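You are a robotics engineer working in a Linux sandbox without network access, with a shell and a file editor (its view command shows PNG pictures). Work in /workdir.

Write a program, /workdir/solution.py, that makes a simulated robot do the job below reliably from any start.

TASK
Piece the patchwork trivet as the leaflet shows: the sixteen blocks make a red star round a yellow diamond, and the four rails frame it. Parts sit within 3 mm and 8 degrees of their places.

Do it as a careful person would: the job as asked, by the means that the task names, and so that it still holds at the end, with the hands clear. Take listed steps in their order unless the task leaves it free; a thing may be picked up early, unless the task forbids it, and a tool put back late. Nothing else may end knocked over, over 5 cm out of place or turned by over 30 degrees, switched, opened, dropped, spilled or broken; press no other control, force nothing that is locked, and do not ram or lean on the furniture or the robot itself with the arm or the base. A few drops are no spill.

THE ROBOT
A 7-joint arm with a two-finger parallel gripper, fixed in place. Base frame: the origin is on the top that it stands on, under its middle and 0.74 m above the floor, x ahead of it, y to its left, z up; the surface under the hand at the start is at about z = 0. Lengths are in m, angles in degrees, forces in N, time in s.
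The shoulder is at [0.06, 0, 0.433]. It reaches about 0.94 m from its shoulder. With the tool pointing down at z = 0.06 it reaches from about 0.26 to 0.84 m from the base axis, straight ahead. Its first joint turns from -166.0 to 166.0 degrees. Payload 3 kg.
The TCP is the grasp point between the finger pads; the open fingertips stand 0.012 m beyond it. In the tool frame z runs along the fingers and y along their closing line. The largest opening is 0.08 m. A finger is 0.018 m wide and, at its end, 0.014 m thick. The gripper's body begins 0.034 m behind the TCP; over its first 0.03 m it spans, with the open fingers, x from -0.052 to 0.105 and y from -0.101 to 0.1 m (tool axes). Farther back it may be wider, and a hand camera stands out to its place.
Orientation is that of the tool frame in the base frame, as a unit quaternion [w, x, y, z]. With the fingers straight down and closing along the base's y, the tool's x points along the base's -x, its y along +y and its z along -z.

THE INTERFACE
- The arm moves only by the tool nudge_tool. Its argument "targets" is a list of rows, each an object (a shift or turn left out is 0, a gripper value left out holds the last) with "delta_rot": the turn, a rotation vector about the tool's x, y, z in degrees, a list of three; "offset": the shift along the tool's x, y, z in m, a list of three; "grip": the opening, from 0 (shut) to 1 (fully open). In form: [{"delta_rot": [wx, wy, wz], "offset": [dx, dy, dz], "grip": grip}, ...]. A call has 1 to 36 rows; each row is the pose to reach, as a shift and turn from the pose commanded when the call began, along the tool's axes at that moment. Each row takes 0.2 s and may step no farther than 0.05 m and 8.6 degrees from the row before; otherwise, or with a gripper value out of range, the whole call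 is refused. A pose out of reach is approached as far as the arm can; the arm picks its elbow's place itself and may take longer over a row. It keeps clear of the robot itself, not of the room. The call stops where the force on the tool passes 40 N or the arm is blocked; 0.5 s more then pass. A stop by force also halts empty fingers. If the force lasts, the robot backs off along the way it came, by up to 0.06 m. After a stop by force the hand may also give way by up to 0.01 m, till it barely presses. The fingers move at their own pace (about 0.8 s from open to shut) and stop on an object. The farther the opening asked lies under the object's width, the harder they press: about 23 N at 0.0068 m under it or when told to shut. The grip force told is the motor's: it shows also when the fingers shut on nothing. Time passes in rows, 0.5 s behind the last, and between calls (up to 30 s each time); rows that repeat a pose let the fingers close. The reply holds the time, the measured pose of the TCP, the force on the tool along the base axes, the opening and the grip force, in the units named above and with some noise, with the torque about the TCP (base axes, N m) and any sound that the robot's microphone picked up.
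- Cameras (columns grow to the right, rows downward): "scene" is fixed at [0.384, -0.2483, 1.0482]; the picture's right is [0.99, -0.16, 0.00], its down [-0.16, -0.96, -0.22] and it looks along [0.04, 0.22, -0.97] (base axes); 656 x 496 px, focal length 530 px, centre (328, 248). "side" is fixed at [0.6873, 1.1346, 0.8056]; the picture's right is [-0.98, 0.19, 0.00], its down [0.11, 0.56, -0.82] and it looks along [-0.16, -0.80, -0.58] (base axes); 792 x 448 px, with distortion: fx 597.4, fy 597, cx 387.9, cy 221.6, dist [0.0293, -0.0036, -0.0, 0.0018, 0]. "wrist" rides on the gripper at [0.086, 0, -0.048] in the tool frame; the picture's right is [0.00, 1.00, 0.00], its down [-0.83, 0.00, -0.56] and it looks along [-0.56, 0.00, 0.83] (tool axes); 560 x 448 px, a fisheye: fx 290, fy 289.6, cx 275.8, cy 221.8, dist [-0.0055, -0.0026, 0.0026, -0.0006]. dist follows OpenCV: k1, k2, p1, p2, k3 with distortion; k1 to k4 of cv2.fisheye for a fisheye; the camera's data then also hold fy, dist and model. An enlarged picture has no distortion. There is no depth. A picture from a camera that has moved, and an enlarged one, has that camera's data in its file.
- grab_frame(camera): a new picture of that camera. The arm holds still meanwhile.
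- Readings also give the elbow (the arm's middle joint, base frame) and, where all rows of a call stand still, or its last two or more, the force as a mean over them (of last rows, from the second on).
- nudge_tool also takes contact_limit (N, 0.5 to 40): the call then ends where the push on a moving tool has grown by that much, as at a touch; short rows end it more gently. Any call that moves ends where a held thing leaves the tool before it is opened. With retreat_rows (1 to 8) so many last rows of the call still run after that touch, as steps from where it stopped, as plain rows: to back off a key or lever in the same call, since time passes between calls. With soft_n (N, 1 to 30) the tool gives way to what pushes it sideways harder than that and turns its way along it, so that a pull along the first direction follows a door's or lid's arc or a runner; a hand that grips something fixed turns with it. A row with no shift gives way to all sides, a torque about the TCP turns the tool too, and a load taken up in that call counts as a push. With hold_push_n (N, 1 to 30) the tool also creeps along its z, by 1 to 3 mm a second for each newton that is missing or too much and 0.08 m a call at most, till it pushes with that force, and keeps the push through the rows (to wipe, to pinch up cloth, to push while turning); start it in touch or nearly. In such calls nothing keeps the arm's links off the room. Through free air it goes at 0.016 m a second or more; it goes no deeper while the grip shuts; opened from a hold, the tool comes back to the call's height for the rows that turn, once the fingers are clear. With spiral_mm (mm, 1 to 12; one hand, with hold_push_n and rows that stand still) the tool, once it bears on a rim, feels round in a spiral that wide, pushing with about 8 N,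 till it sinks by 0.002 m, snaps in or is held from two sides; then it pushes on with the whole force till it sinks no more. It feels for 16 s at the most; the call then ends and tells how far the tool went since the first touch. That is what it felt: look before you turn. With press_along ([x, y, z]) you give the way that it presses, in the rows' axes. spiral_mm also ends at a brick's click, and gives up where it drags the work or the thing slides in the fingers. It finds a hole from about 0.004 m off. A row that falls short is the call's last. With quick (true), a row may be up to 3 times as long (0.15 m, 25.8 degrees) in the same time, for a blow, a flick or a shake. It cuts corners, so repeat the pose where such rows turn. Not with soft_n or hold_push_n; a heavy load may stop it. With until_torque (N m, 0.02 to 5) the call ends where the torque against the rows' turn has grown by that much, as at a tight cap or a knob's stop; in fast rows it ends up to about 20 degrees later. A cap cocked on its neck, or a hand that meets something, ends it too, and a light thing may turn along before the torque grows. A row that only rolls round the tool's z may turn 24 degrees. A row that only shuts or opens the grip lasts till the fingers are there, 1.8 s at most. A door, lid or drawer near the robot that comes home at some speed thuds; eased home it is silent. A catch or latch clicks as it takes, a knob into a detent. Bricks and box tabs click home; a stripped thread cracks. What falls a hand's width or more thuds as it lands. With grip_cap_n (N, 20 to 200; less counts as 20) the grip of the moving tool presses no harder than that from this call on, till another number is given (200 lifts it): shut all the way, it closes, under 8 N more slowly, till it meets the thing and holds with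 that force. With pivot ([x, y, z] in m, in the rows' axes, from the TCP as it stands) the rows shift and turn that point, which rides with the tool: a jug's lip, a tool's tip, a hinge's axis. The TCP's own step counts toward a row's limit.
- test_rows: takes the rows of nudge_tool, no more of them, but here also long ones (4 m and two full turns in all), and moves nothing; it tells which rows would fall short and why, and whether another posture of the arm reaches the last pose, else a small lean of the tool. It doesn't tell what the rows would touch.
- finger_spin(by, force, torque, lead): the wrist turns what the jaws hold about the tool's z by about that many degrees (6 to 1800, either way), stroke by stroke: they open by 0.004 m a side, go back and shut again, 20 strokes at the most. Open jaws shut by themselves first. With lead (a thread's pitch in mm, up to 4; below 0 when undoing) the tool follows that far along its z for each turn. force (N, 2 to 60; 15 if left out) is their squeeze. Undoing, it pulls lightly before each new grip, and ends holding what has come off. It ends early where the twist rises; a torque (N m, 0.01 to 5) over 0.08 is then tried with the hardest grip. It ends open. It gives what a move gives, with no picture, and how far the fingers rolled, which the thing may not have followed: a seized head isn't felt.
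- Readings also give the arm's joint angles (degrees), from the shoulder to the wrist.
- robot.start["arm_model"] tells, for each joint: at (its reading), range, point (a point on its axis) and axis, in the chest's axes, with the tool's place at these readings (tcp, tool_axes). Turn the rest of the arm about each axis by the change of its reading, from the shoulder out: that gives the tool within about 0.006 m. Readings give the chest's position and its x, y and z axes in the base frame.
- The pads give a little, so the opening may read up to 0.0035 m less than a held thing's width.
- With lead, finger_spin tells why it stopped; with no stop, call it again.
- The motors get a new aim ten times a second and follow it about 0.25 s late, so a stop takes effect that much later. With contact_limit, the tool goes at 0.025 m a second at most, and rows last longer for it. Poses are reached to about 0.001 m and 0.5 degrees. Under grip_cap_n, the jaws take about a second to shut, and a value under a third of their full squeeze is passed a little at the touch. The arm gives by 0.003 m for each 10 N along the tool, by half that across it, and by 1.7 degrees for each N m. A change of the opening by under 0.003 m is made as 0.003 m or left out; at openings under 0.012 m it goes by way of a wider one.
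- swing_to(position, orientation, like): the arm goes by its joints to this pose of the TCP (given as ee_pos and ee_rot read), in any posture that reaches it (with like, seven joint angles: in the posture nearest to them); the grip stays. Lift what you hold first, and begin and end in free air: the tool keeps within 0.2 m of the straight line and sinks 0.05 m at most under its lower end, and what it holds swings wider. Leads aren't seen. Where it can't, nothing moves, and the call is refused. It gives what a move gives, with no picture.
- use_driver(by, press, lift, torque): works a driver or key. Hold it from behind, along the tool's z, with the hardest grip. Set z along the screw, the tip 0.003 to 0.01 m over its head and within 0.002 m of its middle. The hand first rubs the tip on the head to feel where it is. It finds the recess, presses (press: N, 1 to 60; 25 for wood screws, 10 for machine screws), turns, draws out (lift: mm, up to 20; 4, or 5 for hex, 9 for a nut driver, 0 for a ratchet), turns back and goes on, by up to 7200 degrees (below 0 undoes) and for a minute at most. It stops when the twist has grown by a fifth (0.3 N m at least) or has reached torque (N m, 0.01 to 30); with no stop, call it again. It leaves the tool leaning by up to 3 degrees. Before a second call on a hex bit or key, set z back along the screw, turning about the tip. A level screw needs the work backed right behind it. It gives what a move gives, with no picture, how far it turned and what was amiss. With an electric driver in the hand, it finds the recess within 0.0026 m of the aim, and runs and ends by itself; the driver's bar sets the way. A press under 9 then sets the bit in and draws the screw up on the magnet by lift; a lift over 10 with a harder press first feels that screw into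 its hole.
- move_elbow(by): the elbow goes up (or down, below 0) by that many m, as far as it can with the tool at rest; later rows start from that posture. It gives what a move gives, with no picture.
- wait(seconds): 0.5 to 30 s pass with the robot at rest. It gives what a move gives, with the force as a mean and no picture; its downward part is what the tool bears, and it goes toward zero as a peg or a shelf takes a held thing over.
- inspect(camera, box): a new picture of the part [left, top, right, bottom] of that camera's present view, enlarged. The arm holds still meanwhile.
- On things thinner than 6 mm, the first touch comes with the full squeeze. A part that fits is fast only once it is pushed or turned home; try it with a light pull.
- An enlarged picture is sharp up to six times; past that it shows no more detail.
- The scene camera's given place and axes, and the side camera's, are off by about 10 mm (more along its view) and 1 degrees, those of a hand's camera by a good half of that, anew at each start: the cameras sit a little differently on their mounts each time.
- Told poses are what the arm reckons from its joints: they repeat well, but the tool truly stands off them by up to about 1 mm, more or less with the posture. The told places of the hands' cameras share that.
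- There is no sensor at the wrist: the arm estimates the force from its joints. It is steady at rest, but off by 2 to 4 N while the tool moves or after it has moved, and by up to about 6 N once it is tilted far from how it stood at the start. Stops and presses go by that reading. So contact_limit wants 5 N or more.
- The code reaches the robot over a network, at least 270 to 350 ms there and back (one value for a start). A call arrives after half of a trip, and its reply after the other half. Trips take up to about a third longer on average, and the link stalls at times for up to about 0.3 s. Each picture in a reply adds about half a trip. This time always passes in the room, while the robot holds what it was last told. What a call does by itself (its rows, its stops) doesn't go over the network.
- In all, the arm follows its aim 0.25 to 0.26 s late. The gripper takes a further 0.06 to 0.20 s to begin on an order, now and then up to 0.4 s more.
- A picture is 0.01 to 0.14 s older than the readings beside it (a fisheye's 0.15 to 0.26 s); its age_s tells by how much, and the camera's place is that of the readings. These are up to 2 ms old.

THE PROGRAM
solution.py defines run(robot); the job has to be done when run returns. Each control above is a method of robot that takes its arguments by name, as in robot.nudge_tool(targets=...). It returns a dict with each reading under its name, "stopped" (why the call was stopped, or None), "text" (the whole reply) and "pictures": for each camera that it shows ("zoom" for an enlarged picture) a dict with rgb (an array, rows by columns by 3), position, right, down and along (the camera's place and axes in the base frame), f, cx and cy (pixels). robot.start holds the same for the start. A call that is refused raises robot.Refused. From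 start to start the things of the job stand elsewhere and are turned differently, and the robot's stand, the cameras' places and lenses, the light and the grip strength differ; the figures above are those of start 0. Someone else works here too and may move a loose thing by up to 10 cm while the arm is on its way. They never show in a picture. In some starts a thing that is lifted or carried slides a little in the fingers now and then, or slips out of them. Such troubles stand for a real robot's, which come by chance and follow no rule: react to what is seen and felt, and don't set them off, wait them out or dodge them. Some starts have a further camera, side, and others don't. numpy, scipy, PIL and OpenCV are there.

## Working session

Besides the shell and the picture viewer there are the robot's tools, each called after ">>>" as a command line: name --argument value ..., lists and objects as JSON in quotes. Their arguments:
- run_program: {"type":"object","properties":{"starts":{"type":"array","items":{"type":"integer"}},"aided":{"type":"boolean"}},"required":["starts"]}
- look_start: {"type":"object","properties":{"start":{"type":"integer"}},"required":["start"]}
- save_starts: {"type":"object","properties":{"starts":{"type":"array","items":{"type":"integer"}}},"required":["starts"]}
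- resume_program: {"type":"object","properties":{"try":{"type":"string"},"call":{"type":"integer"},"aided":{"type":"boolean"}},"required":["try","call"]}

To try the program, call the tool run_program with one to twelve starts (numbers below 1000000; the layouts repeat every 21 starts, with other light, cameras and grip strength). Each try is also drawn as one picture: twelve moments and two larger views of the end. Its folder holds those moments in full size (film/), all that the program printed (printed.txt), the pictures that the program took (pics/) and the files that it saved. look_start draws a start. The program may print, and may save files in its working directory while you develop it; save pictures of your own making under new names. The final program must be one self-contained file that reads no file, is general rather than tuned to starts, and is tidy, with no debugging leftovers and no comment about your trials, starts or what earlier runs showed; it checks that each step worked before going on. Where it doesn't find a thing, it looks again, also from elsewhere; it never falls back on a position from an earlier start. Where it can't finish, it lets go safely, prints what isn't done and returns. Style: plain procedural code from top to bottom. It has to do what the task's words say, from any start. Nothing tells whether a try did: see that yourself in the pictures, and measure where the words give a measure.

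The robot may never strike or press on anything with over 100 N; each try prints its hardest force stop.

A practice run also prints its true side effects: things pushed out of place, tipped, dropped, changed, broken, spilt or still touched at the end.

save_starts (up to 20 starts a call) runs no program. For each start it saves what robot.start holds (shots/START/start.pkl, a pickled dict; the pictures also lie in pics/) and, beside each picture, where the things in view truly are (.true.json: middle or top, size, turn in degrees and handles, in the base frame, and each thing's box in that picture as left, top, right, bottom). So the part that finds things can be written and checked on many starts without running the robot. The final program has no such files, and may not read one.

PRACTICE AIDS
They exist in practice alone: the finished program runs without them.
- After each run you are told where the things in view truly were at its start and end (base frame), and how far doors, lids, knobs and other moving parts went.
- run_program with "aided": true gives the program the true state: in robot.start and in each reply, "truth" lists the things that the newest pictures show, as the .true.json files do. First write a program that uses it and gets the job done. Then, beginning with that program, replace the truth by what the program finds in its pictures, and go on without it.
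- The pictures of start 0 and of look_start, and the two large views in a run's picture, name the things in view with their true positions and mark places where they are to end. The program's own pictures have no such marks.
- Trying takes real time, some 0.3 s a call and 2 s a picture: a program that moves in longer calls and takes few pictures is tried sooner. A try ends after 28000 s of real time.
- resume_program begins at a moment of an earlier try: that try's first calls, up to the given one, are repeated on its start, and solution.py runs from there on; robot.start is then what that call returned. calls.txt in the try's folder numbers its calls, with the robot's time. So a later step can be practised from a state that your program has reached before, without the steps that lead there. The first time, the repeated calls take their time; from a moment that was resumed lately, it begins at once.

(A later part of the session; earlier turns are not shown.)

```bash
cd /workdir && cat src/e_tumbled.py src/f_arm.py
```

```text
# ---------------------------------------------------------------- parts that have fallen, and lean or stand on an edge

CORNERS = np.array(list(itertools.product((-1, 1), repeat=3)))
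CORNER_PAIRS = np.array([(a, b) for a, b in itertools.combinations(range(8), 2) if a ^ b in (1, 2, 4)])
BLOCK_EXTENT = np.array([BLOCK_HALF, BLOCK_HALF, BLOCK_THICK / 2]) - 0.0004  # to the middle of the chamfers
DIRECTIONS = 12


def strange_edges(view):
    """For each direction, every pixel's distance from the nearest edge of that direction that no known thing explains."""
    rgb = cv2.GaussianBlur(np.sqrt(view["rgb"] * np.float32(255)), (0, 0), 1.0)
    dx, dy = cv2.Sobel(rgb, -1, 1, 0), cv2.Sobel(rgb, -1, 0, 1)
    edges = (cv2.Canny(dx.astype(np.int16), dy.astype(np.int16), 14, 30, L2gradient=True) > 0) & (usable_pixels(view) > 0)
    angle = np.degrees(np.arctan2(2 * (dx * dy).sum(2), (dx * dx - dy * dy).sum(2))) / 2 + 90
    known = np.zeros(edges.shape, np.uint8)
    for T, low, high in board_boxes(S["board"]) + [box_of(part["kind"], part["at"]) for part in S["parts"]]:
        corners = project(view, carry(T, np.where(CORNERS > 0, high, low))).clip(-2e4, 2e4).round().astype(np.int32)
        top = [pair for pair in CORNER_PAIRS if (CORNERS[pair, 2] > 0).all()]
        cv2.polylines(known, list(corners[top + [(3, 5)]]), False, 1, 5)
    edges &= known == 0
    return np.array([cv2.distanceTransform(np.uint8(~edges | (abs(wrap(angle - 180 * k / DIRECTIONS, 180)) > 16)), cv2.DIST_L2, 3)
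                     for k in range(DIRECTIONS)])


def outline_score(view, distances, centres, turns, tolerance):
    """For blocks at these centres and turns: the share of their visible edges that lie on strange edges of the picture."""
    axes, eye = turns.as_matrix(), camera_of(view)[:3, 3]
    corners = project(view, centres[:, None] + (CORNERS * BLOCK_EXTENT) @ axes.transpose(0, 2, 1))
    local_eye = ((eye - centres)[:, None] @ axes)[:, 0]
    faces = CORNERS[CORNER_PAIRS].mean(1)
    visible = (local_eye[:, None] * faces > BLOCK_EXTENT).any(2)
    a, b = corners[:, CORNER_PAIRS[:, 0]], corners[:, CORNER_PAIRS[:, 1]]
    weight = visible * np.linalg.norm(b - a, axis=2) ** 0.5
    direction = np.round(np.arctan2((b - a)[..., 1], (b - a)[..., 0]) / np.pi * DIRECTIONS).astype(int) % DIRECTIONS
    pixels = tolerance * view["focal"][0] / np.linalg.norm(local_eye, axis=1, keepdims=True)
    score = 0
    for share in (0.15, 0.5, 0.85):
        u, v = np.moveaxis((a + share * (b - a) + 0.5).astype(int).clip(0, np.array(distances.shape[:0:-1]) - 1), -1, 0)
        score = score + (weight / (1 + (distances[direction, v, u] / pixels) ** 2)).sum(1)
    return score / (3 * weight.sum(1))


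def tumbled_block(views, point):
    """The pose of a block not known so far, in any attitude, that the views best agree on near the point; None if they show none.

    Random poses are scored, and the best of them are varied by ever smaller steps.
    """
    random, maps = np.random.default_rng(0), [strange_edges(view) for view in views]
    boxes = board_boxes(S["board"]) + loose_boxes()
    centres = point * (1, 1, 0) + random.uniform((-0.13, -0.13, 0.007), (0.13, 0.13, 0.05), (300000, 3))
    turns = Rotation.from_quat(random.normal(size=(len(centres), 4)))
    for step, keep in zip(np.geomspace(0.006, 0.0005, 12), np.geomspace(3000, 20, 12).astype(int)):
        lowest = centres[:, 2] - np.abs(turns.as_matrix()[:, 2]) @ BLOCK_EXTENT
        room = np.minimum.reduce([low_distance(centres, boxes), tall_distance(centres) - 0.008, stand_distance(centres)])
        possible = np.flatnonzero((lowest > -0.002 - step) & (lowest < 0.03) & (room > 0.004 - step))
        if not len(possible):
            return None
        centres, turns = centres[possible], turns[possible]
        scores = np.prod([outline_score(view, edges, centres, turns, max(0.7 * step, 0.001)) for view, edges in zip(views, maps)], 0)
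        best = np.argsort(-scores)[:keep]
        T, score = pose(centres[best[0]], turns[best[0]].as_rotvec(degrees=True)), scores[best[0]] ** (1 / len(views))
        best = np.resize(best, max(5 * keep, 3000))
        noise = random.normal(size=(len(best), 6)) * (np.arange(len(best)) >= keep)[:, None] * step / 2
        centres, turns = centres[best] + noise[:, :3], Rotation.from_rotvec(noise[:, 3:] / 0.02) * turns[best]
    return T @ pose(turn=(180 * (T[2, 2] < 0), 0, 0)) @ pose((0, 0, BLOCK_THICK / 2)) if score > 0.55 else None


def has_fallen(part):
    """Whether the part leans, and so was measured from several sides; one picture or a touch would not improve on that."""
    return part["doubt"] == 0


def strange_brown(view):
    """1 where the picture has the hue of a rail's top and no known rail is, 0 where it has not, and 0.3 where it cannot tell."""
    rgb = cv2.GaussianBlur(view["rgb"], (0, 0), 0.8)
    red, warm = ratio(rgb, 0, 1), ratio(rgb, 1, 2)
    usable = usable_pixels(view) > 0
    table = usable & (red > 0.05) & (warm > red + 0.03)
    least = np.median((red - warm)[table]) + 0.045 if table.sum() > 1000 else -0.03
    brown = np.float32((red > 0.045) & (red < 0.25) & (red - warm > least))
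    brown[~usable] = 0.3
    rails = [box for box in seated_boxes(S["board"]) + loose_boxes() if box[2][0] > BLOCK_HALF + 0.01]
    for T, low, high in rails:
        corners = project(view, carry(T, np.where(CORNERS > 0, high, low))).clip(-2e4, 2e4).round().astype(np.int32)
        cv2.fillConvexPoly(brown, cv2.convexHull(corners), 0.3)
    return brown


def strip_points(strips, along, across):
    """Points on strips (x, y, z, yaw, pitch, half width), given in half lengths along them and half widths across."""
    x, y, z, yaw, pitch, half = strips.T[..., None]
    u, v = np.multiply(along, RAIL_HALF[0]), np.multiply(across, half)
    return np.stack([x + u * np.cos(yaw) - v * np.sin(yaw), y + u * np.sin(yaw) + v * np.cos(yaw), z + u * pitch], -1)


def brown_share(view, brown, points):
    u, v = np.moveaxis((project(view, points) + 0.5).astype(int).clip(0, np.array(brown.shape[::-1]) - 1), -1, 0)
    return brown[v, u].mean(-1)


def fallen_rail(views, point):
    """The pose of the top of a rail not known so far, whichever side it lies on; None if the views show none near the point.

    As for a tumbled block, random strips are scored and varied: they should be brown all along, and their surroundings not.
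    """
    random, maps = np.random.default_rng(0), [strange_brown(view) for view in views]
    centres = point * (1, 1, 0) + random.uniform((-0.2, -0.2, 0.012), (0.2, 0.2, 0.055), (200000, 3))
    centres = centres[np.mean([brown_share(view, brown, centres[:, None]) for view, brown in zip(views, maps)], 0) > 0.7]
    if not len(centres):
        return None
    strips = np.hstack([random.choice(centres, 60000), random.uniform((0, -0.15, 0.007), (np.pi, 0.15, 0.011), (60000, 3))])
    ticks = np.linspace(-0.97, 0.97, 12)
    for step, keep in zip(np.geomspace(0.006, 0.0004, 14), np.geomspace(1000, 20, 14).astype(int)):
        strips[:, 5] = strips[:, 5].clip(0.0065, 0.012)
        middle, edge = strip_points(strips, ticks, 0), np.tile([-1, 1], 6)
        inner, outer = strip_points(strips, ticks, 0.85 * edge), strip_points(strips, ticks, -1.15 * edge)
        ends = strip_points(strips, np.tile([-1.03, 1.03], 2), np.repeat([-0.5, 0.5], 2))
        scores = 0
        for view, brown in zip(views, maps):
            brown = cv2.GaussianBlur(brown, (0, 0), max(0.7, 0.4 * step * view["focal"][0] / 0.25))
            shares = [brown_share(view, brown, points) for points in (middle, inner, outer, ends)]
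            scores = scores + np.dot((0.5, 0.5, -0.5, -0.25), shares) / len(views)
        clear = np.minimum(middle[..., 2] - S["heights"][map_cell(middle)] - 0.006, tall_distance(middle) + 0.002)
        scores *= (np.median(clear, 1) > 0) & (middle[..., 2].min(1) > 0.01)
        best = np.argsort(-scores)[:keep]
        (*at, yaw, pitch, _), score = strips[best[0]], scores[best[0]]
        best = np.resize(best, 4000)
        strips = strips[best] + random.normal(size=(4000, 6)) * (np.arange(4000) >= keep)[:, None] * step * (0.7, 0.7, 0.5, 6, 6, 0.2)
    return pose(at, (0, 0, np.degrees(yaw))) @ pose(turn=(0, -np.degrees(pitch), 0)) if score > 0.5 else None


# ---------------------------------------------------------------- the arm's kinematics

def load_arm(start):
    model, chest = start["arm_model"], np.array(start["chest position"])
    points, axes = np.array(model["point"]) + chest, np.array(model["axis"])
    axes /= np.linalg.norm(axes, axis=1, keepdims=True)
    twists = np.zeros((7, 4, 4))
    for twist, point, axis in zip(twists, points, axes):
        twist[:3, :3], twist[:3, 3] = np.cross(np.eye(3), axis), np.cross(point, axis)
    tool = pose(model["tcp"] + chest)
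    tool[:3, :3] = Rotation.from_matrix(np.transpose(model["tool_axes"])).as_matrix()
    wrist, forearm, across = points[4], -axes[4], axes[5]
    balls = [(4, wrist + forearm * a + across * b, r) for a, b, r in (
        (0, 0, 0.056), (0, 0.075, 0.058), (0.08, 0.09, 0.046), (0.16, 0.07, 0.05), (0.24, 0.01, 0.06), (0.33, 0, 0.062))]
    balls += [(6, carry(tool, at), r) for *at, r in (
        (0, 0, -0.14, 0.047), (0, 0, -0.2, 0.047), (0, 0, -0.255, 0.047), (0.03, -0.06, -0.135, 0.034))]
    S["arm"] = {"points": points, "axes": axes, "twists": twists, "tool": tool, "balls": balls,
                "at": np.array(model["at"]), "limits": np.transpose(model["range"])}


def chain(joints):
    """For joint angles (N, 7): how each link has moved from the model's posture, and the hand's pose."""
    arm, T, links = S["arm"], np.eye(4), []
    for twist, angle in zip(arm["twists"], np.radians(joints - arm["at"]).T[..., None, None]):
        T = T @ (np.eye(4) + np.sin(angle) * twist + (1 - np.cos(angle)) * (twist @ twist))
        links.append(T)
    return links, T @ arm["tool"]


def solve_arm(hands, joints, elbow_up=False):
    """Joint angles near the given ones that reach the poses and keep off the limits, and which of them do."""
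    arm = S["arm"]
    low, high = arm["limits"] + [[8], [-8]]
    upright = np.array([0, 0, 2e-5, 0, 0, 0, 0])
    for step in range(30):
        links, reached = chain(joints)
        turn = Rotation.from_matrix(hands[:, :3, :3] @ reached[:, :3, :3].transpose(0, 2, 1)).as_rotvec()
        error = np.hstack([hands[:, :3, 3] - reached[:, :3, 3], 0.3 * turn])
        axes = np.stack([T[:, :3, :3] @ axis for T, axis in zip(links, arm["axes"])], 1)
        points = np.stack([T[:, :3, :3] @ point + T[:, :3, 3] for T, point in zip(links, arm["points"])], 1)
        slopes = np.concatenate([np.cross(axes, reached[:, None, :3, 3] - points), 0.3 * axes], 2)
        excess = np.radians(np.clip(joints, low, high) - joints)
        pull = upright * (elbow_up and step < 22)
        weight = 0.02 * (excess != 0) + pull + (2e-3 if step < 8 else 1e-4)
        wish = slopes @ error[..., None] + (0.02 * excess - pull * np.radians(joints))[..., None]
        change = np.linalg.solve(slopes @ slopes.transpose(0, 2, 1) + weight[..., None] * np.eye(7), wish)[..., 0]
        joints = joints + np.degrees(change) / np.maximum(1, np.abs(change).max(1, keepdims=True) / 0.4)
    return joints, (np.abs(error).max(1) < 0.001) & (np.abs(excess).max(1) < 0.06)


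def first_guesses(hands):
    """Postures to solve from: the plain one, with the last joint wound either way, and the wrist flipped either way."""
    angle, guesses = azimuth(hands[:, :3, 3]), []
    for aside, flip, wound in ((0, 0, 20), (0, 0, -110), (20, 145, -45), (-20, -145, -45)):
        last = wrap(angle + aside + 180 - yaw_of(hands) - flip - wound / 2 + 22) + wound / 2 - 22
        guesses.append(np.column_stack(np.broadcast_arrays(angle + aside, 30, 0, 135, flip, 20, last)))
    return np.array(guesses, float)


# ---------------------------------------------------------------- room round the hand

BODY_POINTS = np.vstack([box_points(low, high, 0.019) for low, high in HAND_BOXES])
FINGER_POINTS = np.vstack([box_points((-0.009, 0, -0.009), (0.009, 0.0145, TIP), 0.009),
                           box_points((-0.0105, 0.01, -0.034), (0.0105, 0.027, -0.017), 0.018)])


def part_points(kind, T):
    return carry(T, box_points(*box_of(kind, T)[1:], 0.015))


def finger_points(hands, opening):
    finger = FINGER_POINTS + np.reshape(opening, (-1, 1, 1)) * (0, 0.5, 0)
    return carry_all(hands, np.concatenate([finger, finger * (1, -1, 1)], 1))


def stand_distance(points):
    column = np.hypot(radius_of(points), np.maximum(points[..., 2] - SHOULDER[2], 0)) - COLUMN_RADIUS
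    pedestal = np.maximum(np.linalg.norm(points[..., :2], axis=-1) - PEDESTAL_RADIUS, points[..., 2] - PLATE[0][2])
    return np.minimum.reduce([box_distance(points, np.eye(4), *np.array(PLATE)), column, pedestal])


def board_boxes(board):
    boxes = [(board, np.array([-BOARD_HALF, -BOARD_HALF, -BOARD_THICK]), np.array([BOARD_HALF, BOARD_HALF, 0]))]
    for (x, y), (radius, height, _) in free_pegs():
        r = radius + 0.001
        boxes.append((board @ pose((x, y, 0)), np.array([-r, -r, 0]), np.array([r, r, height])))
    return boxes + seated_boxes(board)


def loose_boxes(but=None):
    boxes = (box_of(part["kind"], part["at"]) for part in S["parts"] if part is not but)
    return [(T, low - 0.0015, high + 0.0015) for T, low, high in boxes]


def low_distance(points, boxes):
    """Distance from each point to the nearest of the boxes, where it is under 0.03."""
    flat = points.reshape(-1, 3)
    distance = np.full(len(flat), 0.03)
    index = np.flatnonzero(flat[:, 2] < 0.085)
    x, y = flat[index, 0], flat[index, 1]
    for T, low, high in boxes:
        reach = np.linalg.norm(low) + 0.03
        near = index[(abs(x - T[0, 3]) < reach) & (abs(y - T[1, 3]) < reach)]
        if len(near):
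            distance[near] = np.minimum(distance[near], box_distance(flat[near], T, low, high))
    return distance.reshape(points.shape[:-1])


def hand_room(hands, opening, load=None, touching=False, target=None, board=None):
    """Spare room round the hand's body with its load, and round the fingers, for each pose.

    load holds points of the carried part in the hand's frame; when touching, it may rest on low things.
    target is the loose part that the fingers go for; where it lies within a tall thing, the map is blurred.
    The map's heights are discounted by S["discount"].
    """
    boxes = board_boxes(S["board"] if board is None else board) if "board" in S else []
    others = boxes + loose_boxes(target)
    wary = 0.0 if S["calibrated"] else 0.015
    points = carry_all(hands, BODY_POINTS)
    body = np.minimum.reduce([low_distance(points, boxes + loose_boxes()) - 0.004, floor_distance(points) - 0.004,
                              tall_distance(points + (0, 0, S["discount"])) - 0.007 - wary, stand_distance(points) - 0.004]).min(1)
    if load is not None:
        points = carry_all(hands, load)
        blur = max(0.006, 0.002 - tall_distance(part_points(target["kind"], target["at"])).min()) if target else 0.006
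        body = np.minimum(body, np.minimum(tall_distance(points) + blur * touching, stand_distance(points) - 0.003).min(1))
        if not touching:
            body = np.minimum(body, np.minimum(low_distance(points, others), floor_distance(points)).min(1) - 0.004)
    points = finger_points(hands, opening)
    fingers = np.minimum.reduce([low_distance(points, others), points[..., 2],
                                 tall_distance(points) + 0.003 - wary, stand_distance(points) - 0.004]).min(1)
    return body, fingers


def arm_room(joints):
    links, _ = chain(joints)
    room = np.inf
    for link, centre, radius in S["arm"]["balls"]:
        points = links[link][:, :3, :3] @ centre + links[link][:, :3, 3]
        room = np.minimum(room, np.minimum(tall_distance(points) - 0.012, stand_distance(points)) - radius)
    return room


def rate_ways(ways, opening, load=None, target=None, board=None):
    """How awkward each way is (inf if it cannot be done), and the joint angles at its start.

    A way is a few hand poses joined by straight moves, from free air down to the work.
    Poses that have failed before are shunned.
    """
    ways = np.asarray(ways)
    count = len(ways)
    opening = np.broadcast_to(opening, count)
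    load = None if load is None else np.broadcast_to(load, (count, *load.shape[-2:]))
    body, fingers, alive = np.full(count, np.inf), np.full(count, np.inf), np.arange(count)
    cost, start = np.full(count, np.inf), np.zeros((count, 7))
    for k in reversed(range(ways.shape[1])):
        room = hand_room(ways[alive, k], opening[alive], None if load is None else load[alive], k > 0, target, board)
        body[alive], fingers[alive] = np.minimum(body[alive], room[0]), np.minimum(fingers[alive], room[1])
        alive = alive[(body[alive] > 0) & (fingers[alive] > 0)]
        if not len(alive):
            return cost, start
    guesses = first_guesses(ways[alive, -1])
    tiled = np.tile(ways[alive], (len(guesses), 1, 1, 1))
    joints, good = solve_arm(tiled[:, -1], guesses.reshape(-1, 7), elbow_up=True)
    room = arm_room(joints)
    for k in reversed(range(ways.shape[1] - 1)):
        before = joints
        joints, reached = solve_arm(tiled[:, k], joints)
        good &= reached & (np.abs(joints - before).max(1) < 30)
        room = np.minimum(room, arm_room(joints))
    margin = np.abs(joints[:, None] - S["arm"]["limits"]).min((1, 2))
    posture = np.abs(joints[:, 2]) / 25 + np.abs(joints[:, 4]) / 100 + np.clip(1 - margin / 20, 0, 1) + np.clip(1 - room / 0.02, 0, 1)
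    posture = np.where(good & (room > 0), posture, np.inf).reshape(len(guesses), -1)
    start[alive] = joints.reshape(len(guesses), -1, 7)[posture.argmin(0), np.arange(len(alive))]
    cost[alive] = posture.min(0) + np.clip(1 - body[alive] / 0.015, 0, 1) + np.clip(1 - fingers[alive] / 0.005, 0, 1)
    for shunned in S["shunned"]:
        gap = np.abs(ways - shunned)[..., :3, :]
        cost += 2.5 * ((gap[..., 3].max(-1) < 0.012) & (gap[..., :3].max((-2, -1)) < 0.15)).any(1)
    return cost, start


# ---------------------------------------------------------------- moving

def note(reply):
    """Keep a reply's readings, in the frame that the hand camera's places are told in. Returns why it stopped."""
    w, x, y, z = reply["ee_rot"]
    hand = pose(reply["ee_pos"] + S["shift"])
    hand[:3, :3] = Rotation.from_quat([x, y, z, w]).as_matrix()
    S.update(hand=hand, joints=np.array(reply["joint angles"]), opening=reply["grip_width"])
    return reply["stopped"]


def holding():
    return S["opening"] > 0.008


def holding_edgewise():
    """Whether the fingers hold a rail by its two faces."""
    return S["held"]["kind"] == "rail" and S["opening"] < RAIL_THICK + 0.003


def note_move(reply):
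    """The same after a move, which must not have cost the hand its part."""
    stopped = note(reply)
    if S["held"] and (not holding() or "left the tool" in (stopped or "")):
        raise Slipped("it slipped out of the fingers")
    return stopped


def rows_through(goals, step):
    rows, last = [], np.eye(4)
    for goal in inverse(S["hand"]) @ goals:
        leg = inverse(last) @ goal
        count = int(max(np.linalg.norm(leg[:3, 3]) / step, np.linalg.norm(rotation_of(leg)) / 6)) + 1
        for share in np.arange(1, count + 1) / count:
            T = last @ pose(leg[:3, 3] * share, rotation_of(leg) * share)
            rows.append({"offset": T[:3, 3].tolist(), "delta_rot": rotation_of(T).tolist()})
        last = goal
    return rows


def move(*goals, step=0.02, **options):
    """Straight moves through the goals. Returns why the arm stopped short, if it did."""
    rows = rows_through(goals, step)
    stopped = note_move(S["robot"].nudge_tool(targets=rows[:36], **options))
    return move(goals[-1], step=step, **options) if len(rows) > 36 and not stopped else stopped


def feel(goal, force=7, step=0.0012):
    """A slow straight move that ends at a touch. Returns whether there was one: felt, or shown by the hand staying above the goal."""
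    return bool(move(goal, step=step, contact_limit=force)) or S["hand"][2, 3] > goal[2, 3] + 0.0025


def set_grip(opening):
    return note(S["robot"].nudge_tool(targets=[{"grip": float(np.clip(opening / FULL_OPEN, 0, 1))}]))


def grip_gently(width):
    """Close in small steps, and shut all the way only on a thing at least this wide. Returns whether the fingers hold one.

    Fingers that have missed would otherwise wedge it against its neighbours.
    """
    openings = np.linspace(S["opening"], width - 0.007, max(int((S["opening"] - width + 0.007) / 0.0035), 1) + 1)[1:]
    stopped = note(S["robot"].nudge_tool(targets=[{"grip": float(opening / FULL_OPEN)} for opening in openings]))
    return not stopped and S["opening"] > width - 0.004 and not set_grip(0) and S["opening"] > width - 0.004


def held_points():
    return part_points(S["held"]["kind"], S["held"]["at"]) if S["held"] else None


def room_along(postures):
    """Least spare room while the joints go straight from each posture to the next."""
    steps = [np.linspace(a, b, int((np.abs(b - a) * (1, 1, 1, 1, 0.5, 0.5, 0.25)).max()) + 2) for a, b in zip(postures, postures[1:])]
    joints = np.vstack(steps)
    body, fingers = hand_room(chain(joints)[1], S["opening"], held_points())
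    return min(body.min(), fingers.min() - 0.004, arm_room(joints).min())


def route(start, end, rise, middle, timing):
    """Postures from start to end on which the hand keeps its height.

    It may rise on the way, keep to a middle radius, and turn early or late (timing under or over 1).
    """
    a, b = chain(np.array([start, end]))[1][:, :3, 3]
    radii = radius_of(np.array([a, b]))
    legs = int(max(np.ptp(radii) / 0.15, abs(end[0] - start[0]) / 50, np.abs(end - start)[2:6].max() / 60)) + 1
    shares = np.linspace(0, 1, max(legs, 3 if middle or timing != 1 else 1) + 1)
    shares = shares if rise else shares[1:-1]
    if not len(shares):
        return [start, end]
    joints = start + (end - start) * shares[:, None]
    joints[:, 6] = start[6] + (end[6] - start[6]) * shares ** timing
    hands = chain(joints)[1]
    for hand, share in zip(hands, shares):
        radius = middle if middle and 0 < share < 1 else radii[0] + share * (radii[1] - radii[0])
        hand[:3, 3] = polar(radius, azimuth(hand[:3, 3]), a[2] + share * (b[2] - a[2]) + rise)
    return [start, *solve_arm(hands, joints)[0], end]


def swing(hand, posture):
    x, y, z, w = Rotation.from_matrix(hand[:3, :3]).as_quat().tolist()
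    stopped = note_move(S["robot"].swing_to(position=(hand[:3, 3] - S["shift"]).tolist(), orientation=[w, x, y, z], like=posture.tolist()))
    if stopped:
        raise RuntimeError(stopped)


def rise_clear():
    """Go straight up until the fingers and their load are above the parts, as far as there is room overhead."""
    load = held_points()
    lowest = carry(S["hand"], FINGER_POINTS if load is None else np.vstack([FINGER_POINTS, load]))[:, 2].min()
    hands = np.array([raised(S["hand"], height) for height in np.arange(0, max(LOW_TOP + 0.006 - lowest, 0) + 0.004, 0.005)])
    room = hand_room(hands, S["opening"], load, touching=True)[0]
    free = np.minimum.accumulate(room) > min(room[0], 0.001) - 0.001
    if free.sum() > 1:
        move(hands[free][-1], step=0.012)


def back_off():
    """Leave a cramped place by a short straight move, outwards or upwards. Returns whether there was room for one."""
    outward = np.array(polar(1, azimuth(S["hand"][:3, 3]), 0)) - (SHOULDER[0], 0, 0)
    steps = [(0.06, 0.015), (0.04, 0.04), (0, 0.05), (-0.04, 0.04)]
    for out, up in steps if radius_of(S["hand"][:3, 3]) < 0.4 else steps[::-1]:
        hands = np.array([pose((outward * out + (0, 0, up)) * share) @ S["hand"] for share in (0, 0.25, 0.5, 0.75, 1)])
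        room = np.minimum(*hand_room(hands, S["opening"], held_points()))
        if room[1:].min() > min(room[0], 0.002) - 0.001:
            return not move(hands[-1], step=0.012, contact_limit=15)
    return False


def travel(goal, joints):
    """Go through free air to the goal in the given posture, as low as there is room for and the arm allows."""
    rise_clear()
    rises = (0, 0.025, 0.06, 0.12, 0.2, 0.3)
    for attempt, lowest in enumerate((0, 1, 0, 2, 3)):
        if attempt in (2, 4):
            back_off()
        start = S["joints"]
        wanted = min(room_along([start, start]) - 0.002, room_along([joints, joints]) - 0.002, 0.006)
        routes = (route(start, joints, rise, middle, timing) for rise in rises[lowest:]
                  for middle in (None, 0.42, 0.32)[lowest % 2:] for timing in (1, 4, 0.25))
        postures = next((r for r in routes if room_along(r) > wanted), None)
        if postures is None:
            continue
        try:
            for posture, hand in zip(postures[1:], [*chain(np.array(postures))[1][1:-1], goal]):
                swing(hand, posture)
            return
        except S["robot"].Refused:
            continue
    S["shunned"].append(goal)
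    raise RuntimeError("no free route")


def look(point=None, half=None):
    """A picture from the hand camera: all of it, or enlarged to what lies within half of the point."""
    if point is None:
        picture = S["robot"].grab_frame(camera="wrist")["pictures"]["wrist"]
    else:
        lens = dict(S["lens"], told=S["hand"] @ camera_on_hand())
        rows, columns = lens["rgb"].shape[:2]
        centre = np.clip(project(lens, np.array(point)), 20, (columns - 20, rows - 20))
        span = max(47, lens["focal"][0] * np.arctan2(half, np.linalg.norm(camera_of(lens)[:3, 3] - point)))
        box = np.clip([centre - span, centre + span], 0, (columns, rows)).astype(int).ravel().tolist()
        picture = S["robot"].inspect(camera="wrist", box=box)["pictures"]["zoom"]
    view = make_view(picture, S["opening"])
    S["shift"] = S["shift"] + 0.15 * (view["hand"][:3, 3] - S["hand"][:3, 3])
    S["hand"] = view["hand"]
    return view


def viewing_pose(point, yaw, lean, distance):
    """The hand pose whose camera looks straight at the point."""
    hand = hand_pose((0, 0, 0), yaw, lean)
    return pose(point - carry(hand @ camera_on_hand(), (0, 0, distance))) @ hand


def nearly_at(hand):
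    step = inverse(S["hand"]) @ hand
    return (np.linalg.norm(step[..., :3, 3], axis=-1) < 0.025) & (Rotation.from_matrix(step[..., :3, :3]).magnitude() < np.radians(22))


def detour(hands, joints):
    """What it costs to get to each pose; staying where the hand is counts as a gain."""
    return np.where(nearly_at(hands), -0.5, np.abs(joints - S["joints"]).max(1) / 300)


def go_to_best(hands, costs):
    """Travel to the handiest of the poses that the arm can get to. Returns whether it did."""
    awkward, joints = rate_ways(np.array(hands)[:, None], S["opening"], held_points())
    total = awkward + costs + np.abs(joints - S["joints"]).max(1) / 200
    for index in np.argsort(total)[:4]:
        if np.isfinite(total[index]):
            try:
                travel(hands[index], joints[index])
                return True
            except Slipped:
                raise
            except RuntimeError:
                continue
    return False
```

```bash
cd /workdir && cat src/g_survey.py
```

```text
# ---------------------------------------------------------------- getting to know the table

SWEEP_RADIUS, SWEEP_HEIGHT, SWEEP_END = 0.47, 0.36, 100  # beyond that azimuth a post stands on the plate


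def sweep_to(angle):
    """Go to a high pose at this azimuth, the camera looking almost straight down. Returns whether the arm got there."""
    return go_to_best([hand_pose(polar(SWEEP_RADIUS, angle, SWEEP_HEIGHT), angle + 270, 25)], 0)


def find_board_roughly():
    """Find the board in the scene camera's picture or else from above; the arm ends high up."""
    move(raised(S["hand"], max(0.0, SWEEP_HEIGHT - S["hand"][2, 3])), step=0.04)
    view = make_view(S["robot"].grab_frame(camera="scene")["pictures"]["scene"], 0)
    view["usable"] = np.ones(view["rgb"].shape[:2], np.uint8)
    board, score = spot_board(view, (0.4, 0.05), 0.4, range(0, 90, 6))
    for angle in (10, 50, -30, 90, -70):
        if score < 0.65 and sweep_to(angle):
            board, score = spot_board(look(), S["hand"][:2, 3], 0.3, range(0, 90, 6))
    if score < 0.65:
        raise RuntimeError("the board is nowhere to be seen")
    return board


def sweep(middle):
    """Overlapping views from above, along an arc across the board's azimuth."""
    angles = np.arange(min(middle + 60, SWEEP_END), middle - 75, -10)
    views = [look() for angle in angles[::-1 if azimuth(S["hand"][:3, 3]) < middle else 1] if sweep_to(angle)]
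    if len(views) < 5:
        raise RuntimeError("cannot get above the table")
    return views


def best_board(views, near):
    """The board's pose from the one of the views that is closest to it."""
    view = min(views, key=lambda v: np.linalg.norm(v["told"][:2, 3] - near[:2, 3]))
    board, _ = spot_board(view, near[:2, 3], 0.1, range(0, 90, 3))
    return levelled(fit_board(view, board, (0.008, 0.004, 0.003), (0.01, 0.01, 0.01, 1, 1, 4))[0], S["level"])


def tip_height(hand):
    """Height of the fingertips' lowest edge."""
    return carry(hand, [(-0.009, 0, TIP), (0.009, 0, TIP)])[:, 2].min()


def touch_down(lowest, force=7):
    """Feel straight down, the fingertips going no lower than given. The height at which they touch, or None."""
    touched = feel(raised(S["hand"], lowest - tip_height(S["hand"])), force)
    return tip_height(S["hand"]) if touched else None


def view_board_all_round():
    """Close views of the board from several sides, and its pose in each."""
    views, boards = [], []
    for turn, aside, distance in ((270, 0.06, 0.2), (350, 0, 0.24), (270, -0.07, 0.28), (180, 0.07, 0.24), (100, 0, 0.24), (180, -0.06, 0.18)):
        centre = S["board"][:3, 3]
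        choices = [(change, farther) for change in (0, -15, 15, -30) for farther in (0, 0.05, 0.1, 0.18)]
        hands = [viewing_pose(centre, azimuth(centre) + turn + change, 0, distance + farther) @ pose((0, aside, 0)) for change, farther in choices]
        if go_to_best(hands, np.array([abs(change) / 20 + farther * 10 for change, farther in choices])):
            view = look(centre, 0.14)
            board, score = spot_board(view, centre, 0.12, yaw_of(S["board"]) + np.arange(-30, 31, 2))
            board, share = fit_board(view, board, (0.006, 0.003, 0.002, 0.0015), (0.01, 0.01, 0.01, 2, 2, 3))
            if score > 0.3 and share > 0.55:
                views.append(view)
                boards.append(board)
                S["board"] = levelled(board, S["level"])
    return views, boards


def feel_level():
    """Measure the height of the board's face by a touch between its pegs."""
    set_grip(0)
    for attempt in range(3):
        above = S["board"][:3, 3] + (0, 0, 0.05)
        if go_to_best([hand_pose(above, yaw_of(S["board"]) + turn) for turn in range(0, 360, 90)], 0) and board_is_there(look()):
            feel(raised(S["hand"], -0.028), step=0.005)
            height = touch_down(S["level"] - 0.008)
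            move(raised(S["hand"], 0.06))
            if height is not None and abs(height - S["level"]) < 0.004:
                S["level"] = height
                return
        find_board_again()


def calibrate():
    """Measure how the camera sits on the hand. The views must agree, which they do only if the board has stayed put."""
    for attempt in range(4):
        views, boards = view_board_all_round()
        if len(views) < 4:
            continue
        mount, board, error = solve_mount(views, boards)
        if error < 0.0009:
            boards = [view["told"] @ mount @ inverse(camera_of(view)) @ T for view, T in zip(views, boards)]
            S.update(mount=mount, board=board, calibrated=True)
            feel_level()
            S["mount"] = solve_mount(views, boards)[0]
            return find_board_again()
    raise RuntimeError("the views of the board do not agree")


def begin(robot):
    start = robot.start
    lens = make_view(start["pictures"]["wrist"], start["grip_width"])
    S.clear()
    S.update(robot=robot, lens=lens, shift=lens["hand"][:3, 3] - start["ee_pos"], mount=np.eye(4), calibrated=False,
             level=BOARD_THICK, seats=seats(), parts=[], held=None, shunned=[], moved=[], falls=[], drags=[], slid=np.zeros(3), discount=0.0)
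    load_arm(start)
    note(start)


def face_leaflet():
    """Turn the board's frame so that its top is the side on which the leaflet stands."""
    frames = [S["board"] @ spin(turn) for turn in range(0, 360, 90)]
    beyond = [(x, 0.27, 0.12) for x in (-0.06, 0, 0.06)]
    S["board"] = min(frames, key=lambda T: tall_distance(carry(T, beyond)).mean())


def list_parts(views):
    S["parts"] = agreed_parts([part for view in views for part in find_parts(view, view["told"][:3, 3], 0.5)])


def survey():
    """Map the table, calibrate the camera and list the loose parts."""
    board = find_board_roughly()
    views = sweep(azimuth(board[:3, 3]))
    S["board"] = S["board as mapped"] = best_board(views, board)
    build_map(views)
    calibrate()
    for view in views:
        view.pop("usable", None)
    build_map(views)
    face_leaflet()
    list_parts(views)
    unmap_parts()


# ---------------------------------------------------------------- looking again

def view_from_above(point, distance, half, earlier):
    """A picture of what lies round the point, from the handiest side that the earlier views were not taken from; or None."""
    choices = [(yaw, lean, farther) for yaw in range(0, 360, 30) for lean in (0, 20) for farther in (0, 0.08)]
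    hands = np.array([viewing_pose(point, yaw, lean, distance + farther) for yaw, lean, farther in choices])
    costs = np.array([(20 - lean) / 60 + farther * 10 for _, lean, farther in choices])
    eyes = np.array([carry(hand, CAMERA_AT) for hand in hands])
    costs += [0 if in_sight(eye, point) else 5 for eye in eyes]
    for view in earlier:
        costs += 3 * (abs(wrap(yaw_of(hands) - yaw_of(view["hand"]))) < 50) + (np.linalg.norm((eyes - view["told"][:3, 3])[:, :2], axis=1) < 0.1)
    return look(point, half) if go_to_best(hands, costs) else None


def held_boxes(view):
    return [box_of(S["held"]["kind"], view["hand"] @ S["held"]["at"])] if S["held"] else []


def board_is_there(view):
    """Check the board's pose against a picture, and take up small changes."""
    board, share = fit_board(view, S["board"], (0.003, 0.0015), (0.0008, 0.0008, 0.0007, 0.1, 0.1, 0.25), held_boxes(view))
    if share < 0.55 or apart(board, S["board"]) > 0.002:
        return False
    S["board"] = levelled(board, S["level"])
    return True


def find_board_again():
    """Look for the board from above, first nearby and then far round, until two pictures in a row agree on it."""
    last, sure = [], False
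    for attempt in range(8):
        reach = 0.13 if attempt < 3 else 0.4
        view = view_from_above(S["board"][:3, 3], 0.22 if sure else 0.28, 0.16 if sure else 2 * reach, last)
        if view is None:
            break
        last = [view]
        if sure and board_is_there(view):
            return
        board, score = spot_board(view, S["board"][:3, 3], reach, yaw_of(S["board"]) + np.arange(-45, 46, 3))
        board, share = fit_board(view, board, (0.007, 0.004, 0.002, 0.0015), (0.006, 0.006, 0.0006, 0.1, 0.1, 3), held_boxes(view))
        sure = score > (0.1 if S["held"] else 0.25) and share > 0.55
        if sure:
            S["board"] = levelled(board, S["level"])
    raise RuntimeError("the board is lost")


def any_loose(kind):
    """Whether a loose part is known that is of this kind, or may be."""
    return any(part["kind"] in (kind, *UNNAMED) for part in S["parts"])


def search_near(point, kind):
    """Look round a point from three sides, for a part of this kind above all."""
    point = np.array([point[0], point[1], S["level"]])
    views = []
    for distance in (0.26, 0.22, 0.28):
        view = view_from_above(point, distance, 0.24 if kind == "rail" else 0.17, views)
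        views += [view] if view else []
    sightings = [part for view in views for part in find_parts(view, point, 0.2)]
    find_fallen, name, level = (fallen_rail, "rail", 2.5) if kind == "rail" else (tumbled_block, "tumbled", 12)
    if len(views) > 1 and (at := find_fallen(views, point)) is not None:
        same = [part for part in sightings if tilt_of(at) < level and np.linalg.norm((part["at"] - at)[:3, 3]) < 0.007]
        sightings = [part for part in sightings if (part["kind"] == "rail") != (kind == "rail") or apart(part["at"], at) > 0.025]
        sightings += same or [{"kind": name, "at": at, "doubt": 0.0}]
    remember(sightings)


def search_everywhere(kind):
    """Sweep the table anew, then look more closely at the board, where parts fell, and round the robot's stand."""
    find_board_again()
    centre = S["board"][:3, 3]
    list_parts(sweep(azimuth(centre)))
    for point in [centre] + S["falls"][::-1] + [polar(0.24, azimuth(centre) + angle, 0) for angle in (-55, -20, -85, 30)]:
        if not any_loose(kind):
            search_near(point, kind)
```

```bash
cd /workdir && cat src/h_job.py
```

```text
# ---------------------------------------------------------------- picking

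def grasp(turn, along, lean, depth):
    """A hand pose in a part's frame: the fingertips' lowest edge is depth under its top and along from its middle."""
    hand = hand_pose((0, 0, 0), 0, lean)
    edge = carry(hand, (-0.009 * np.clip(lean / 30, -1, 1), 0, TIP))
    return spin(turn) @ pose((along - edge[0], 0, -depth - tip_height(hand))) @ hand


def fine_grasps(kind):
    """Shallow grasps, from which a part can be let down beside its neighbours: poses and costs, by turn and variant."""
    if kind == "rail":
        turns, shifts, depth = (0, 180), (0, 0.02, 0.04, 0.06), 0.007
    else:
        turns, shifts, depth = (0, 90, 180, 270), (0, -0.009, 0.009), 0.0055
    variants = [(along, lean) for along in shifts for lean in (0, -12, 12, 25, 40)]
    hands = [[grasp(turn, along, lean, depth + abs(lean) * 4e-5) for along, lean in variants] for turn in turns]
    return np.array(hands), np.array([[abs(along) / max(shifts) + abs(lean) / 8 for along, lean in variants]] * len(turns))


def coarse_grasps(kind):
    """Grasps at any lean, and for blocks at any turn, to bring a part out of an awkward place."""
    turns, shifts = ((0, 180), np.arange(-0.08, 0.09, 0.02)) if kind == "rail" else (range(0, 360, 15), (0, -0.007, 0.007, -0.014, 0.014))
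    choices = [(turn, along, lean, depth) for turn in turns for along in shifts for lean in (0, -12, 15, 30, 40, 50, 57)
               for depth in (0.009, 0.006) if turn % 90 == 0 or abs(along) < 0.01]
    costs = [1.5 * (turn % 45 > 0) + 1.0 * (turn % 90 > 0) + 0.6 * abs(along) / max(shifts) + abs(lean) / 60 + 0.5 * (depth < 0.008)
             for turn, along, lean, depth in choices]
    return np.array([grasp(*choice) for choice in choices]), np.array(costs)


def turning_grasps():
    """Grasps by a block's near end with the hand leaning far over, from which it can be stood on an edge."""
    return np.array([grasp(turn, -0.01, lean, 0.009) for lean in (50, 46) for turn in range(0, 360, 90)]), np.repeat([0, 1.5], 4)


def grip_widths(kind, hands):
    """How wide a part is along the closing line, for hand poses in its frame."""
    return 2 * np.abs(hands[:, :2, 1]) @ half_size(kind)[:2]


def plan_pick(part, grasps, costs):
    """The best way to take the part with one of the grasps, or None."""
    kind, at = part["kind"], part["at"]
    if tilt_of(at) < 2.5:
        at = levelled(at, at[2, 3])
    grasps, costs = grasps[np.isfinite(costs)], costs[np.isfinite(costs)]
    hands, widths = at @ grasps, grip_widths(kind, grasps)
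    for opening in (widths, 2 * half_size(kind)[1]):  # as they shut, the fingers must not twist the seated blocks
        costs = np.where(low_distance(finger_points(hands, opening), seated_boxes(S["board"])).min(1) > 0, costs, np.inf)
    load = carry_all(inverse(grasps), part_points(kind, np.eye(4)))
    outward = pose(np.array(polar(0.06, azimuth(at[:3, 3]), 0.038)) - (SHOULDER[0], 0, 0))
    hovers = ((0, raised(hands, 0.055)), (0.4, outward @ hands), (0.5, raised(hands, 0.025) @ pose((0, 0, -0.05))))
    best = None
    for (hover_cost, hover), (gap_cost, gap) in itertools.product(hovers, ((0, 0.012), (0.6, 0.006))):
        worth = np.flatnonzero(costs + hover_cost + gap_cost < (best["cost"] if best else np.inf))
        if not len(worth):
            continue
        ways = np.stack([hover, raised(hands, 0.022), hands], 1)[worth]
        awkward, joints = rate_ways(ways, widths[worth] + gap, load[worth], part)
        total = awkward + costs[worth] + hover_cost + gap_cost + detour(ways[:, 0], joints)
        k = total.argmin()
        if total[k] < (best["cost"] if best else np.inf):
            best = {"cost": total[k], "way": ways[k], "joints": joints[k], "at": at, "width": widths[worth[k]], "gap": gap}
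    return best


def in_reach(way):
    return "would fall short" not in S["robot"].test_rows(targets=rows_through(way, 0.02))


def look_at_part(part):
    """Measure the part and its neighbours from close by. Returns whether it is where it was thought to be."""
    kind, point = part["kind"], part["at"][:3, 3]
    view = look(point, 0.13 if kind == "rail" else 0.075)
    sightings = find_parts(view, point, 0.09)
    own = [seen for seen in sightings if seen["kind"] == kind and apart(seen["at"], part["at"]) < 0.018]
    own = own[0] if own else measure_part(view, kind, part["at"])
    remember(sightings)
    if own:
        part.update(own)
    return bool(own)


def look_again_for(part):
    forget(part)
    search_near(part["at"][:3, 3], part["kind"])


def hover_over(part, grasps, costs):
    """Bring the shut fingers above the part and measure it from there. Returns the plan for taking it, or None."""
    if S["opening"] > 0.003:
        set_grip(0)
    looked = False
    for attempt in range(5):
        plan = plan_pick(part, grasps, costs)
        if plan is None:
            return None
        if looked and nearly_at(plan["way"][0]):
            if in_reach(plan["way"]):
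                return plan
            S["shunned"].append(plan["way"][-1])
            continue
        S["shunned"].append(plan["way"][-1])
        if not nearly_at(plan["way"][0]):
            travel(plan["way"][0], plan["joints"])
        looked = has_fallen(part) or look_at_part(part)
        if not looked:  # the shut fingers may hide it
            set_grip(plan["width"] + plan["gap"])
            looked = look_at_part(part)
            set_grip(0)
        if not looked:
            look_again_for(part)
            return None
        S["shunned"].pop()
    return None


def feel_top(part, plan):
    """Correct the part's pose by a touch on its top, as a picture tells its height too roughly. Returns whether it was felt."""
    hover, low, hand = plan["way"]
    depth = -tip_height(inverse(plan["at"]) @ hand)
    if move(hover, low, raised(hand, depth + 0.006)) or not feel(raised(hand, depth - 0.008)):
        return False
    part["at"] = along_sight(plan["at"], part["eye"], tip_height(inverse(plan["at"]) @ S["hand"]))
    move(part["at"] @ inverse(plan["at"]) @ raised(hand, depth + 0.004))
    return True


def close_on(part, plan):
    """Go down from above the part and grip it. Returns whether that worked."""
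    in_hand = inverse(plan["way"][-1]) @ plan["at"]
    if not has_fallen(part) and not feel_top(part, plan):
        return False
    hand = part["at"] @ inverse(in_hand)
    set_grip(plan["width"] + plan["gap"])
    if has_fallen(part) and move(*plan["way"][:2], contact_limit=10):
        return False
    if feel(hand, step=0.003) and S["hand"][2, 3] > hand[2, 3] + 0.0015:
        return False
    least = RAIL_THICK if part["kind"] == "rail" and has_fallen(part) else 2 * half_size(part["kind"])[1]
    if not grip_gently(least) or S["opening"] > plan["width"] + 0.003:
        set_grip(plan["width"] + plan["gap"])
        return False
    in_hand[[0, 2], 3] = (inverse(S["hand"]) @ part["at"])[[0, 2], 3]
    S["held"] = {"kind": part["kind"], "at": in_hand}
    forget(part)
    return True


def pick(part, grasps, costs):
    """Take the part with the best of the grasps. Returns whether the hand now holds it."""
    plan = hover_over(part, grasps, costs)
    if plan is None:
        return False
    hover, low, hand = plan["way"]
    taken = close_on(part, plan)
    stopped = move(raised(S["hand"], low[2, 3] - S["hand"][2, 3]), hover, step=0.012)
    if not stopped and not nearly_at(hover):
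        stopped = move(hover, step=0.012)
    if stopped:
        raise RuntimeError(stopped)
    if not taken:
        S["shunned"].append(hand)
        find_board_again()
        look_again_for(part)
    return taken


def measure_grip():
    """Measure how the part sits in the fingers, as it may have slid. Returns whether it is fit to be seated so."""
    kind, in_hand = S["held"]["kind"], S["held"]["at"]
    view = look(carry(S["hand"], (0.05 if kind == "rail" else 0.01, 0, 0.008)), 0.05)
    spread = (0.004, 0.0004, 0.003, 0.3, 3, 0.6) if abs(in_hand[1, 1]) > 0.7 else (0.0004, 0.004, 0.003, 3, 0.3, 0.6)
    best = 0.6, None
    for pitch in (0, -10, 10, -22, 22, -36, 36):
        for x, z in itertools.product((0, -0.006, 0.006, -0.012, 0.012), (0, 0.003)):
            guess = pose((x, 0, z + 0.01), (0, pitch, 0)) @ pose((0, 0, -0.01)) @ in_hand
            T, share = fit_part(view, kind, view["hand"] @ guess, (0.004, 0.003, 0.002, 0.001), spread, 0.0002, held=True)
            if share > best[0] + 0.02:
                best = share, inverse(view["hand"]) @ T
        if best[0] > 0.68:
            break
    if best[1] is None:
        return False
    at, rise = best[1], (inverse(best[1]) @ in_hand)[2, 3]
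    if kind != "rail" and abs(rise) < 0.0012:  # it has not slid, and the touch told its height better than a picture does
        at = along_sight(at, np.array(CAMERA_AT), rise)
    S["held"]["at"] = at
    return tilt_of(at @ inverse(in_hand)) < 6 and tip_height(inverse(at)) < -0.0012


# ---------------------------------------------------------------- setting a part aside, to take it anew

def mapped_surface(points):
    """For each set of points: the height under them if it is all flat and low (else nan), and that of its highest bump."""
    heights = S["heights"][map_cell(points)]
    least, low, middle, high, most = np.percentile(heights, (0, 10, 50, 90, 100), axis=-1)
    return np.where((least > -0.015) & (most < 0.016) & (high - low < 0.005), middle, np.nan), most - middle


def free_places(kind):
    """Poses on the table with room all round for a part, the handiest first, and their costs."""
    hx, hy, _ = half_size(kind)
    ticks = np.arange(-0.45, 0.46, 0.025)
    spots = np.stack(np.meshgrid(ticks, ticks, [0]), -1).reshape(-1, 3) + S["board"][:3, 3]
    spots = spots[(radius_of(spots) > 0.31) & (radius_of(spots) < 0.68)]
    places = np.array([pose(spot, (0, 0, turn)) for spot in spots for turn in range(0, 360, 30)])
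    around = carry_all(places, box_points((-hx - 0.024, -hy - 0.024, 0), (hx + 0.024, hy + 0.024, 0), 0.012))
    room = np.minimum(low_distance(around, board_boxes(S["board"]) + loose_boxes()), tall_distance(around) - 0.05).min(1)
    places[:, 2, 3], bump = mapped_surface(around)
    costs = 4 * abs(radius_of(places[:, :3, 3]) - 0.45) + 300 * np.maximum(bump - 0.003, 0)
    costs += sum(weight * np.linalg.norm(places[:, :2, 3] - T[:2, 3], axis=1) for weight, T in ((3, S["board"]), (2, S["hand"])))
    free = np.flatnonzero(np.isfinite(places[:, 2, 3]) & (room > 0.004))
    free = free[np.argsort(costs[free])[:500]]
    places, costs = places[free], costs[free]
    if kind in UNNAMED and len(places):  # it may have to be turned over from there
        hands = (raised(places, BLOCK_THICK)[:, None] @ turning_grasps()[0][:4]).reshape(-1, 4, 4)
        awkward = rate_ways(np.stack([raised(hands, 0.055), hands], 1), 2 * BLOCK_HALF + 0.012)[0]
        costs = costs + np.minimum(awkward.reshape(-1, 4).min(1), 8)
    return places, costs


def lower_till_touch():
    """Lower the held part until it rests on something."""
    lowest = carry(S["hand"], held_points())[:, 2].min()
    if not feel(raised(S["hand"], min(0.0, 0.014 - lowest)), step=0.005) and not feel(raised(S["hand"], -0.035), step=0.002):
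        raise RuntimeError("the part could not be set down")


def lower_at_free_place(pitches, roll=0, then=()):
    """Rest the held part on a free place, rolled as given and pitched by the first of the angles that leaves the hand room.

    The hand must also have room at each of the poses in then, which are relative to where it ends.
    """
    places, costs = free_places(S["held"]["kind"])
    for pitch in pitches if len(places) else ():
        hands = places @ pose(turn=(roll, 0, 0)) @ inverse(S["held"]["at"]) @ pose(turn=(0, -pitch, 0))
        points = carry_all(hands, held_points())
        hands[:, :3, 3] += places[:, :3, 3] - np.column_stack([points[..., :2].mean(1), points[..., 2].min(1)])
        ways = np.stack([raised(hands, 0.055), raised(hands, 0.02), hands] + [hands @ step for step in then], 1)
        awkward, joints = rate_ways(ways, S["opening"], held_points())
        best = (awkward + costs + np.abs(joints - S["joints"]).max(1) / 200).argmin()
        if np.isfinite(awkward[best]):
            travel(ways[best, 0], joints[best])
            lower_till_touch()
            return
    raise RuntimeError("there is no room to set the part down")


def release(gap=0.012):
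    """Open the fingers a little. Returns where the part was."""
    at = S["hand"] @ S["held"]["at"]
    set_grip(S["opening"] + gap)
    S["held"] = None
    return at


def lay_flat():
    """Rest a rail that is held by its faces on one edge, leaning almost to its tipping point, and ease it over."""
    nudge = S["held"]["at"] @ pose((0, -0.022, 0.025)) @ inverse(S["held"]["at"])
    lower_at_free_place((0, 5, -5), 25, [nudge])
    at = release(0.005)
    move(S["hand"] @ nudge, step=0.002, contact_limit=12)
    move(raised(S["hand"], 0.04))
    set_grip(0)
    search_near(at[:3, 3], "rail")


def set_aside(pitches=(0, 10, -10, 20, -20, 30, -30, 40, -40, 50, -50)):
    """Put the held part down where there is room on all sides, and see how it lies."""
    if holding_edgewise():
        return lay_flat()
    kind = S["held"]["kind"]
    lower_at_free_place(pitches)
    at = release()
    move(raised(S["hand"], 0.055))
    if kind in UNNAMED:
        set_grip(0)
        search_near(at[:3, 3], kind)
    else:
        top = part_points(kind, at)[:, 2].min() + half_size(kind)[2]
        S["parts"].append({"kind": kind, "at": levelled(at, top), "doubt": 1.0})


def turn_over():
    """Stand the held, upside-down block on an edge, grip it anew leaning the other way, and lay it down face up."""
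    lower_at_free_place((88, 84, 80), then=[pose(turn=(0, lean, 0)) for lean in (25, 50, 70)])
    at = release()
    middle = carry(at, (0, 0, -BLOCK_THICK / 2))
    stopped = move(hand_pose(middle + (0, 0, 0.014), yaw_of(S["hand"]), 35), step=0.005, contact_limit=12)
    if stopped or not grip_gently(2 * BLOCK_HALF):
        raise RuntimeError("the block did not stay on its edge")
    S["held"] = {"kind": "blank", "at": inverse(S["hand"]) @ at}
    move(raised(S["hand"], 0.045), step=0.012)
    set_aside((170, 160, 150, 140, 130))


def plan_drag(part):
    """A way on which the shut fingers, pressing on the part, can draw it to where it can be gripped, and its joint angles; or None."""
    kind, at = part["kind"], part["at"]
    shifts = np.array([carry(spin(yaw_of(at) + angle), (length, 0, 0))
                       for length in (0.025, 0.05, 0.1, 0.16, 0.22) for angle in range(0, 360, 30 if length < 0.08 else 10)])
    paths = part_points(kind, raised(at, 0.003)) + shifts[:, None, None] * np.linspace(0, 1, 12)[:, None, None] ** 2
    boxes = board_boxes(S["board"]) + loose_boxes(part)
    room = np.minimum.reduce([low_distance(paths, boxes), tall_distance(paths), stand_distance(paths)]).min(2)
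    uphill = (S["heights"][map_cell(paths[:, -1])] > paths[..., 2].min() + 0.002).mean(1)
    costs = 20 * np.linalg.norm(shifts, axis=1) - 60 * np.minimum(room[:, -1], 0.025) + 6 * uphill
    costs += [2.5 * sum(apart(pose(shift) @ at, T) < 0.012 for T in S["drags"]) for shift in shifts]
    free = np.flatnonzero(room.min(1) > np.minimum(room[:, 0], 0.002) - 0.0015)
    choices = list(itertools.product(range(0, 360, 90), (0, -0.004, 0.004), (0, 15, 30, 45)))
    for shift in shifts[free[np.argsort(costs[free])[:40]]]:
        ahead = 0.6 * half_size(kind)[0] * (shift @ at[:3, 0]) / np.linalg.norm(shift)
        hands = np.array([at @ pose((ahead, 0, 0)) @ grasp(*choice, 0) for choice in choices])
        ways = np.stack([raised(hands, 0.05)] + [pose(share * shift) @ hands for share in (0, 0.25, 0.5, 0.75, 1)], 1)
        awkward, joints = rate_ways(ways, 0.0, target=part)
        best = (awkward + [abs(along) * 100 + lean / 20 for _, along, lean in choices]).argmin()
        part["at"] = pose(shift) @ at
        grippable = np.isfinite(awkward[best]) and plan_pick(part, *coarse_grasps(kind))
        part["at"] = at
        if grippable:
            return ways[best, [0, 1, -1]], joints[best]
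    return None


def drag_out(part):
    """Draw a part that the fingers cannot get round away from its neighbours. Returns whether there was a way."""
    plan = None if any(lies_at(seat, part) for seat in S["seats"]) else plan_drag(part)
    if plan is None:
        return False
    (hover, start, end), joints = plan
    shift = end @ inverse(start)
    S["drags"].append(shift @ part["at"])
    set_grip(0)
    travel(hover, joints)
    if not feel(raised(start, 0.008), step=0.005) and feel(raised(start, -0.009)):
        pressing = raised(S["hand"], -0.002)
        move(pressing, shift @ pressing, step=0.008, contact_limit=22)
        part["at"] = pose((S["hand"] - pressing)[:3, 3] / 2) @ part["at"]
    move(raised(S["hand"], 0.05))
    find_board_again()
    look_again_for(part)
    return True


def move_out(part):
    """Take the part in any way that works and set it down in the open, face up if possible. Returns whether there was a way."""
    if sum(apart(part["at"], at) < 0.015 for at in S["moved"]) > 4:
        return False
    S["moved"].append(part["at"])
    if part["kind"] == "blank" and plan_pick(part, *turning_grasps()):
        if pick(part, *turning_grasps()):
            turn_over()
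        return True
    grasps, costs = coarse_grasps(part["kind"])
    if not plan_pick(part, grasps, costs):
        return drag_out(part)
    if pick(part, grasps, costs):
        set_aside()
    return True
```

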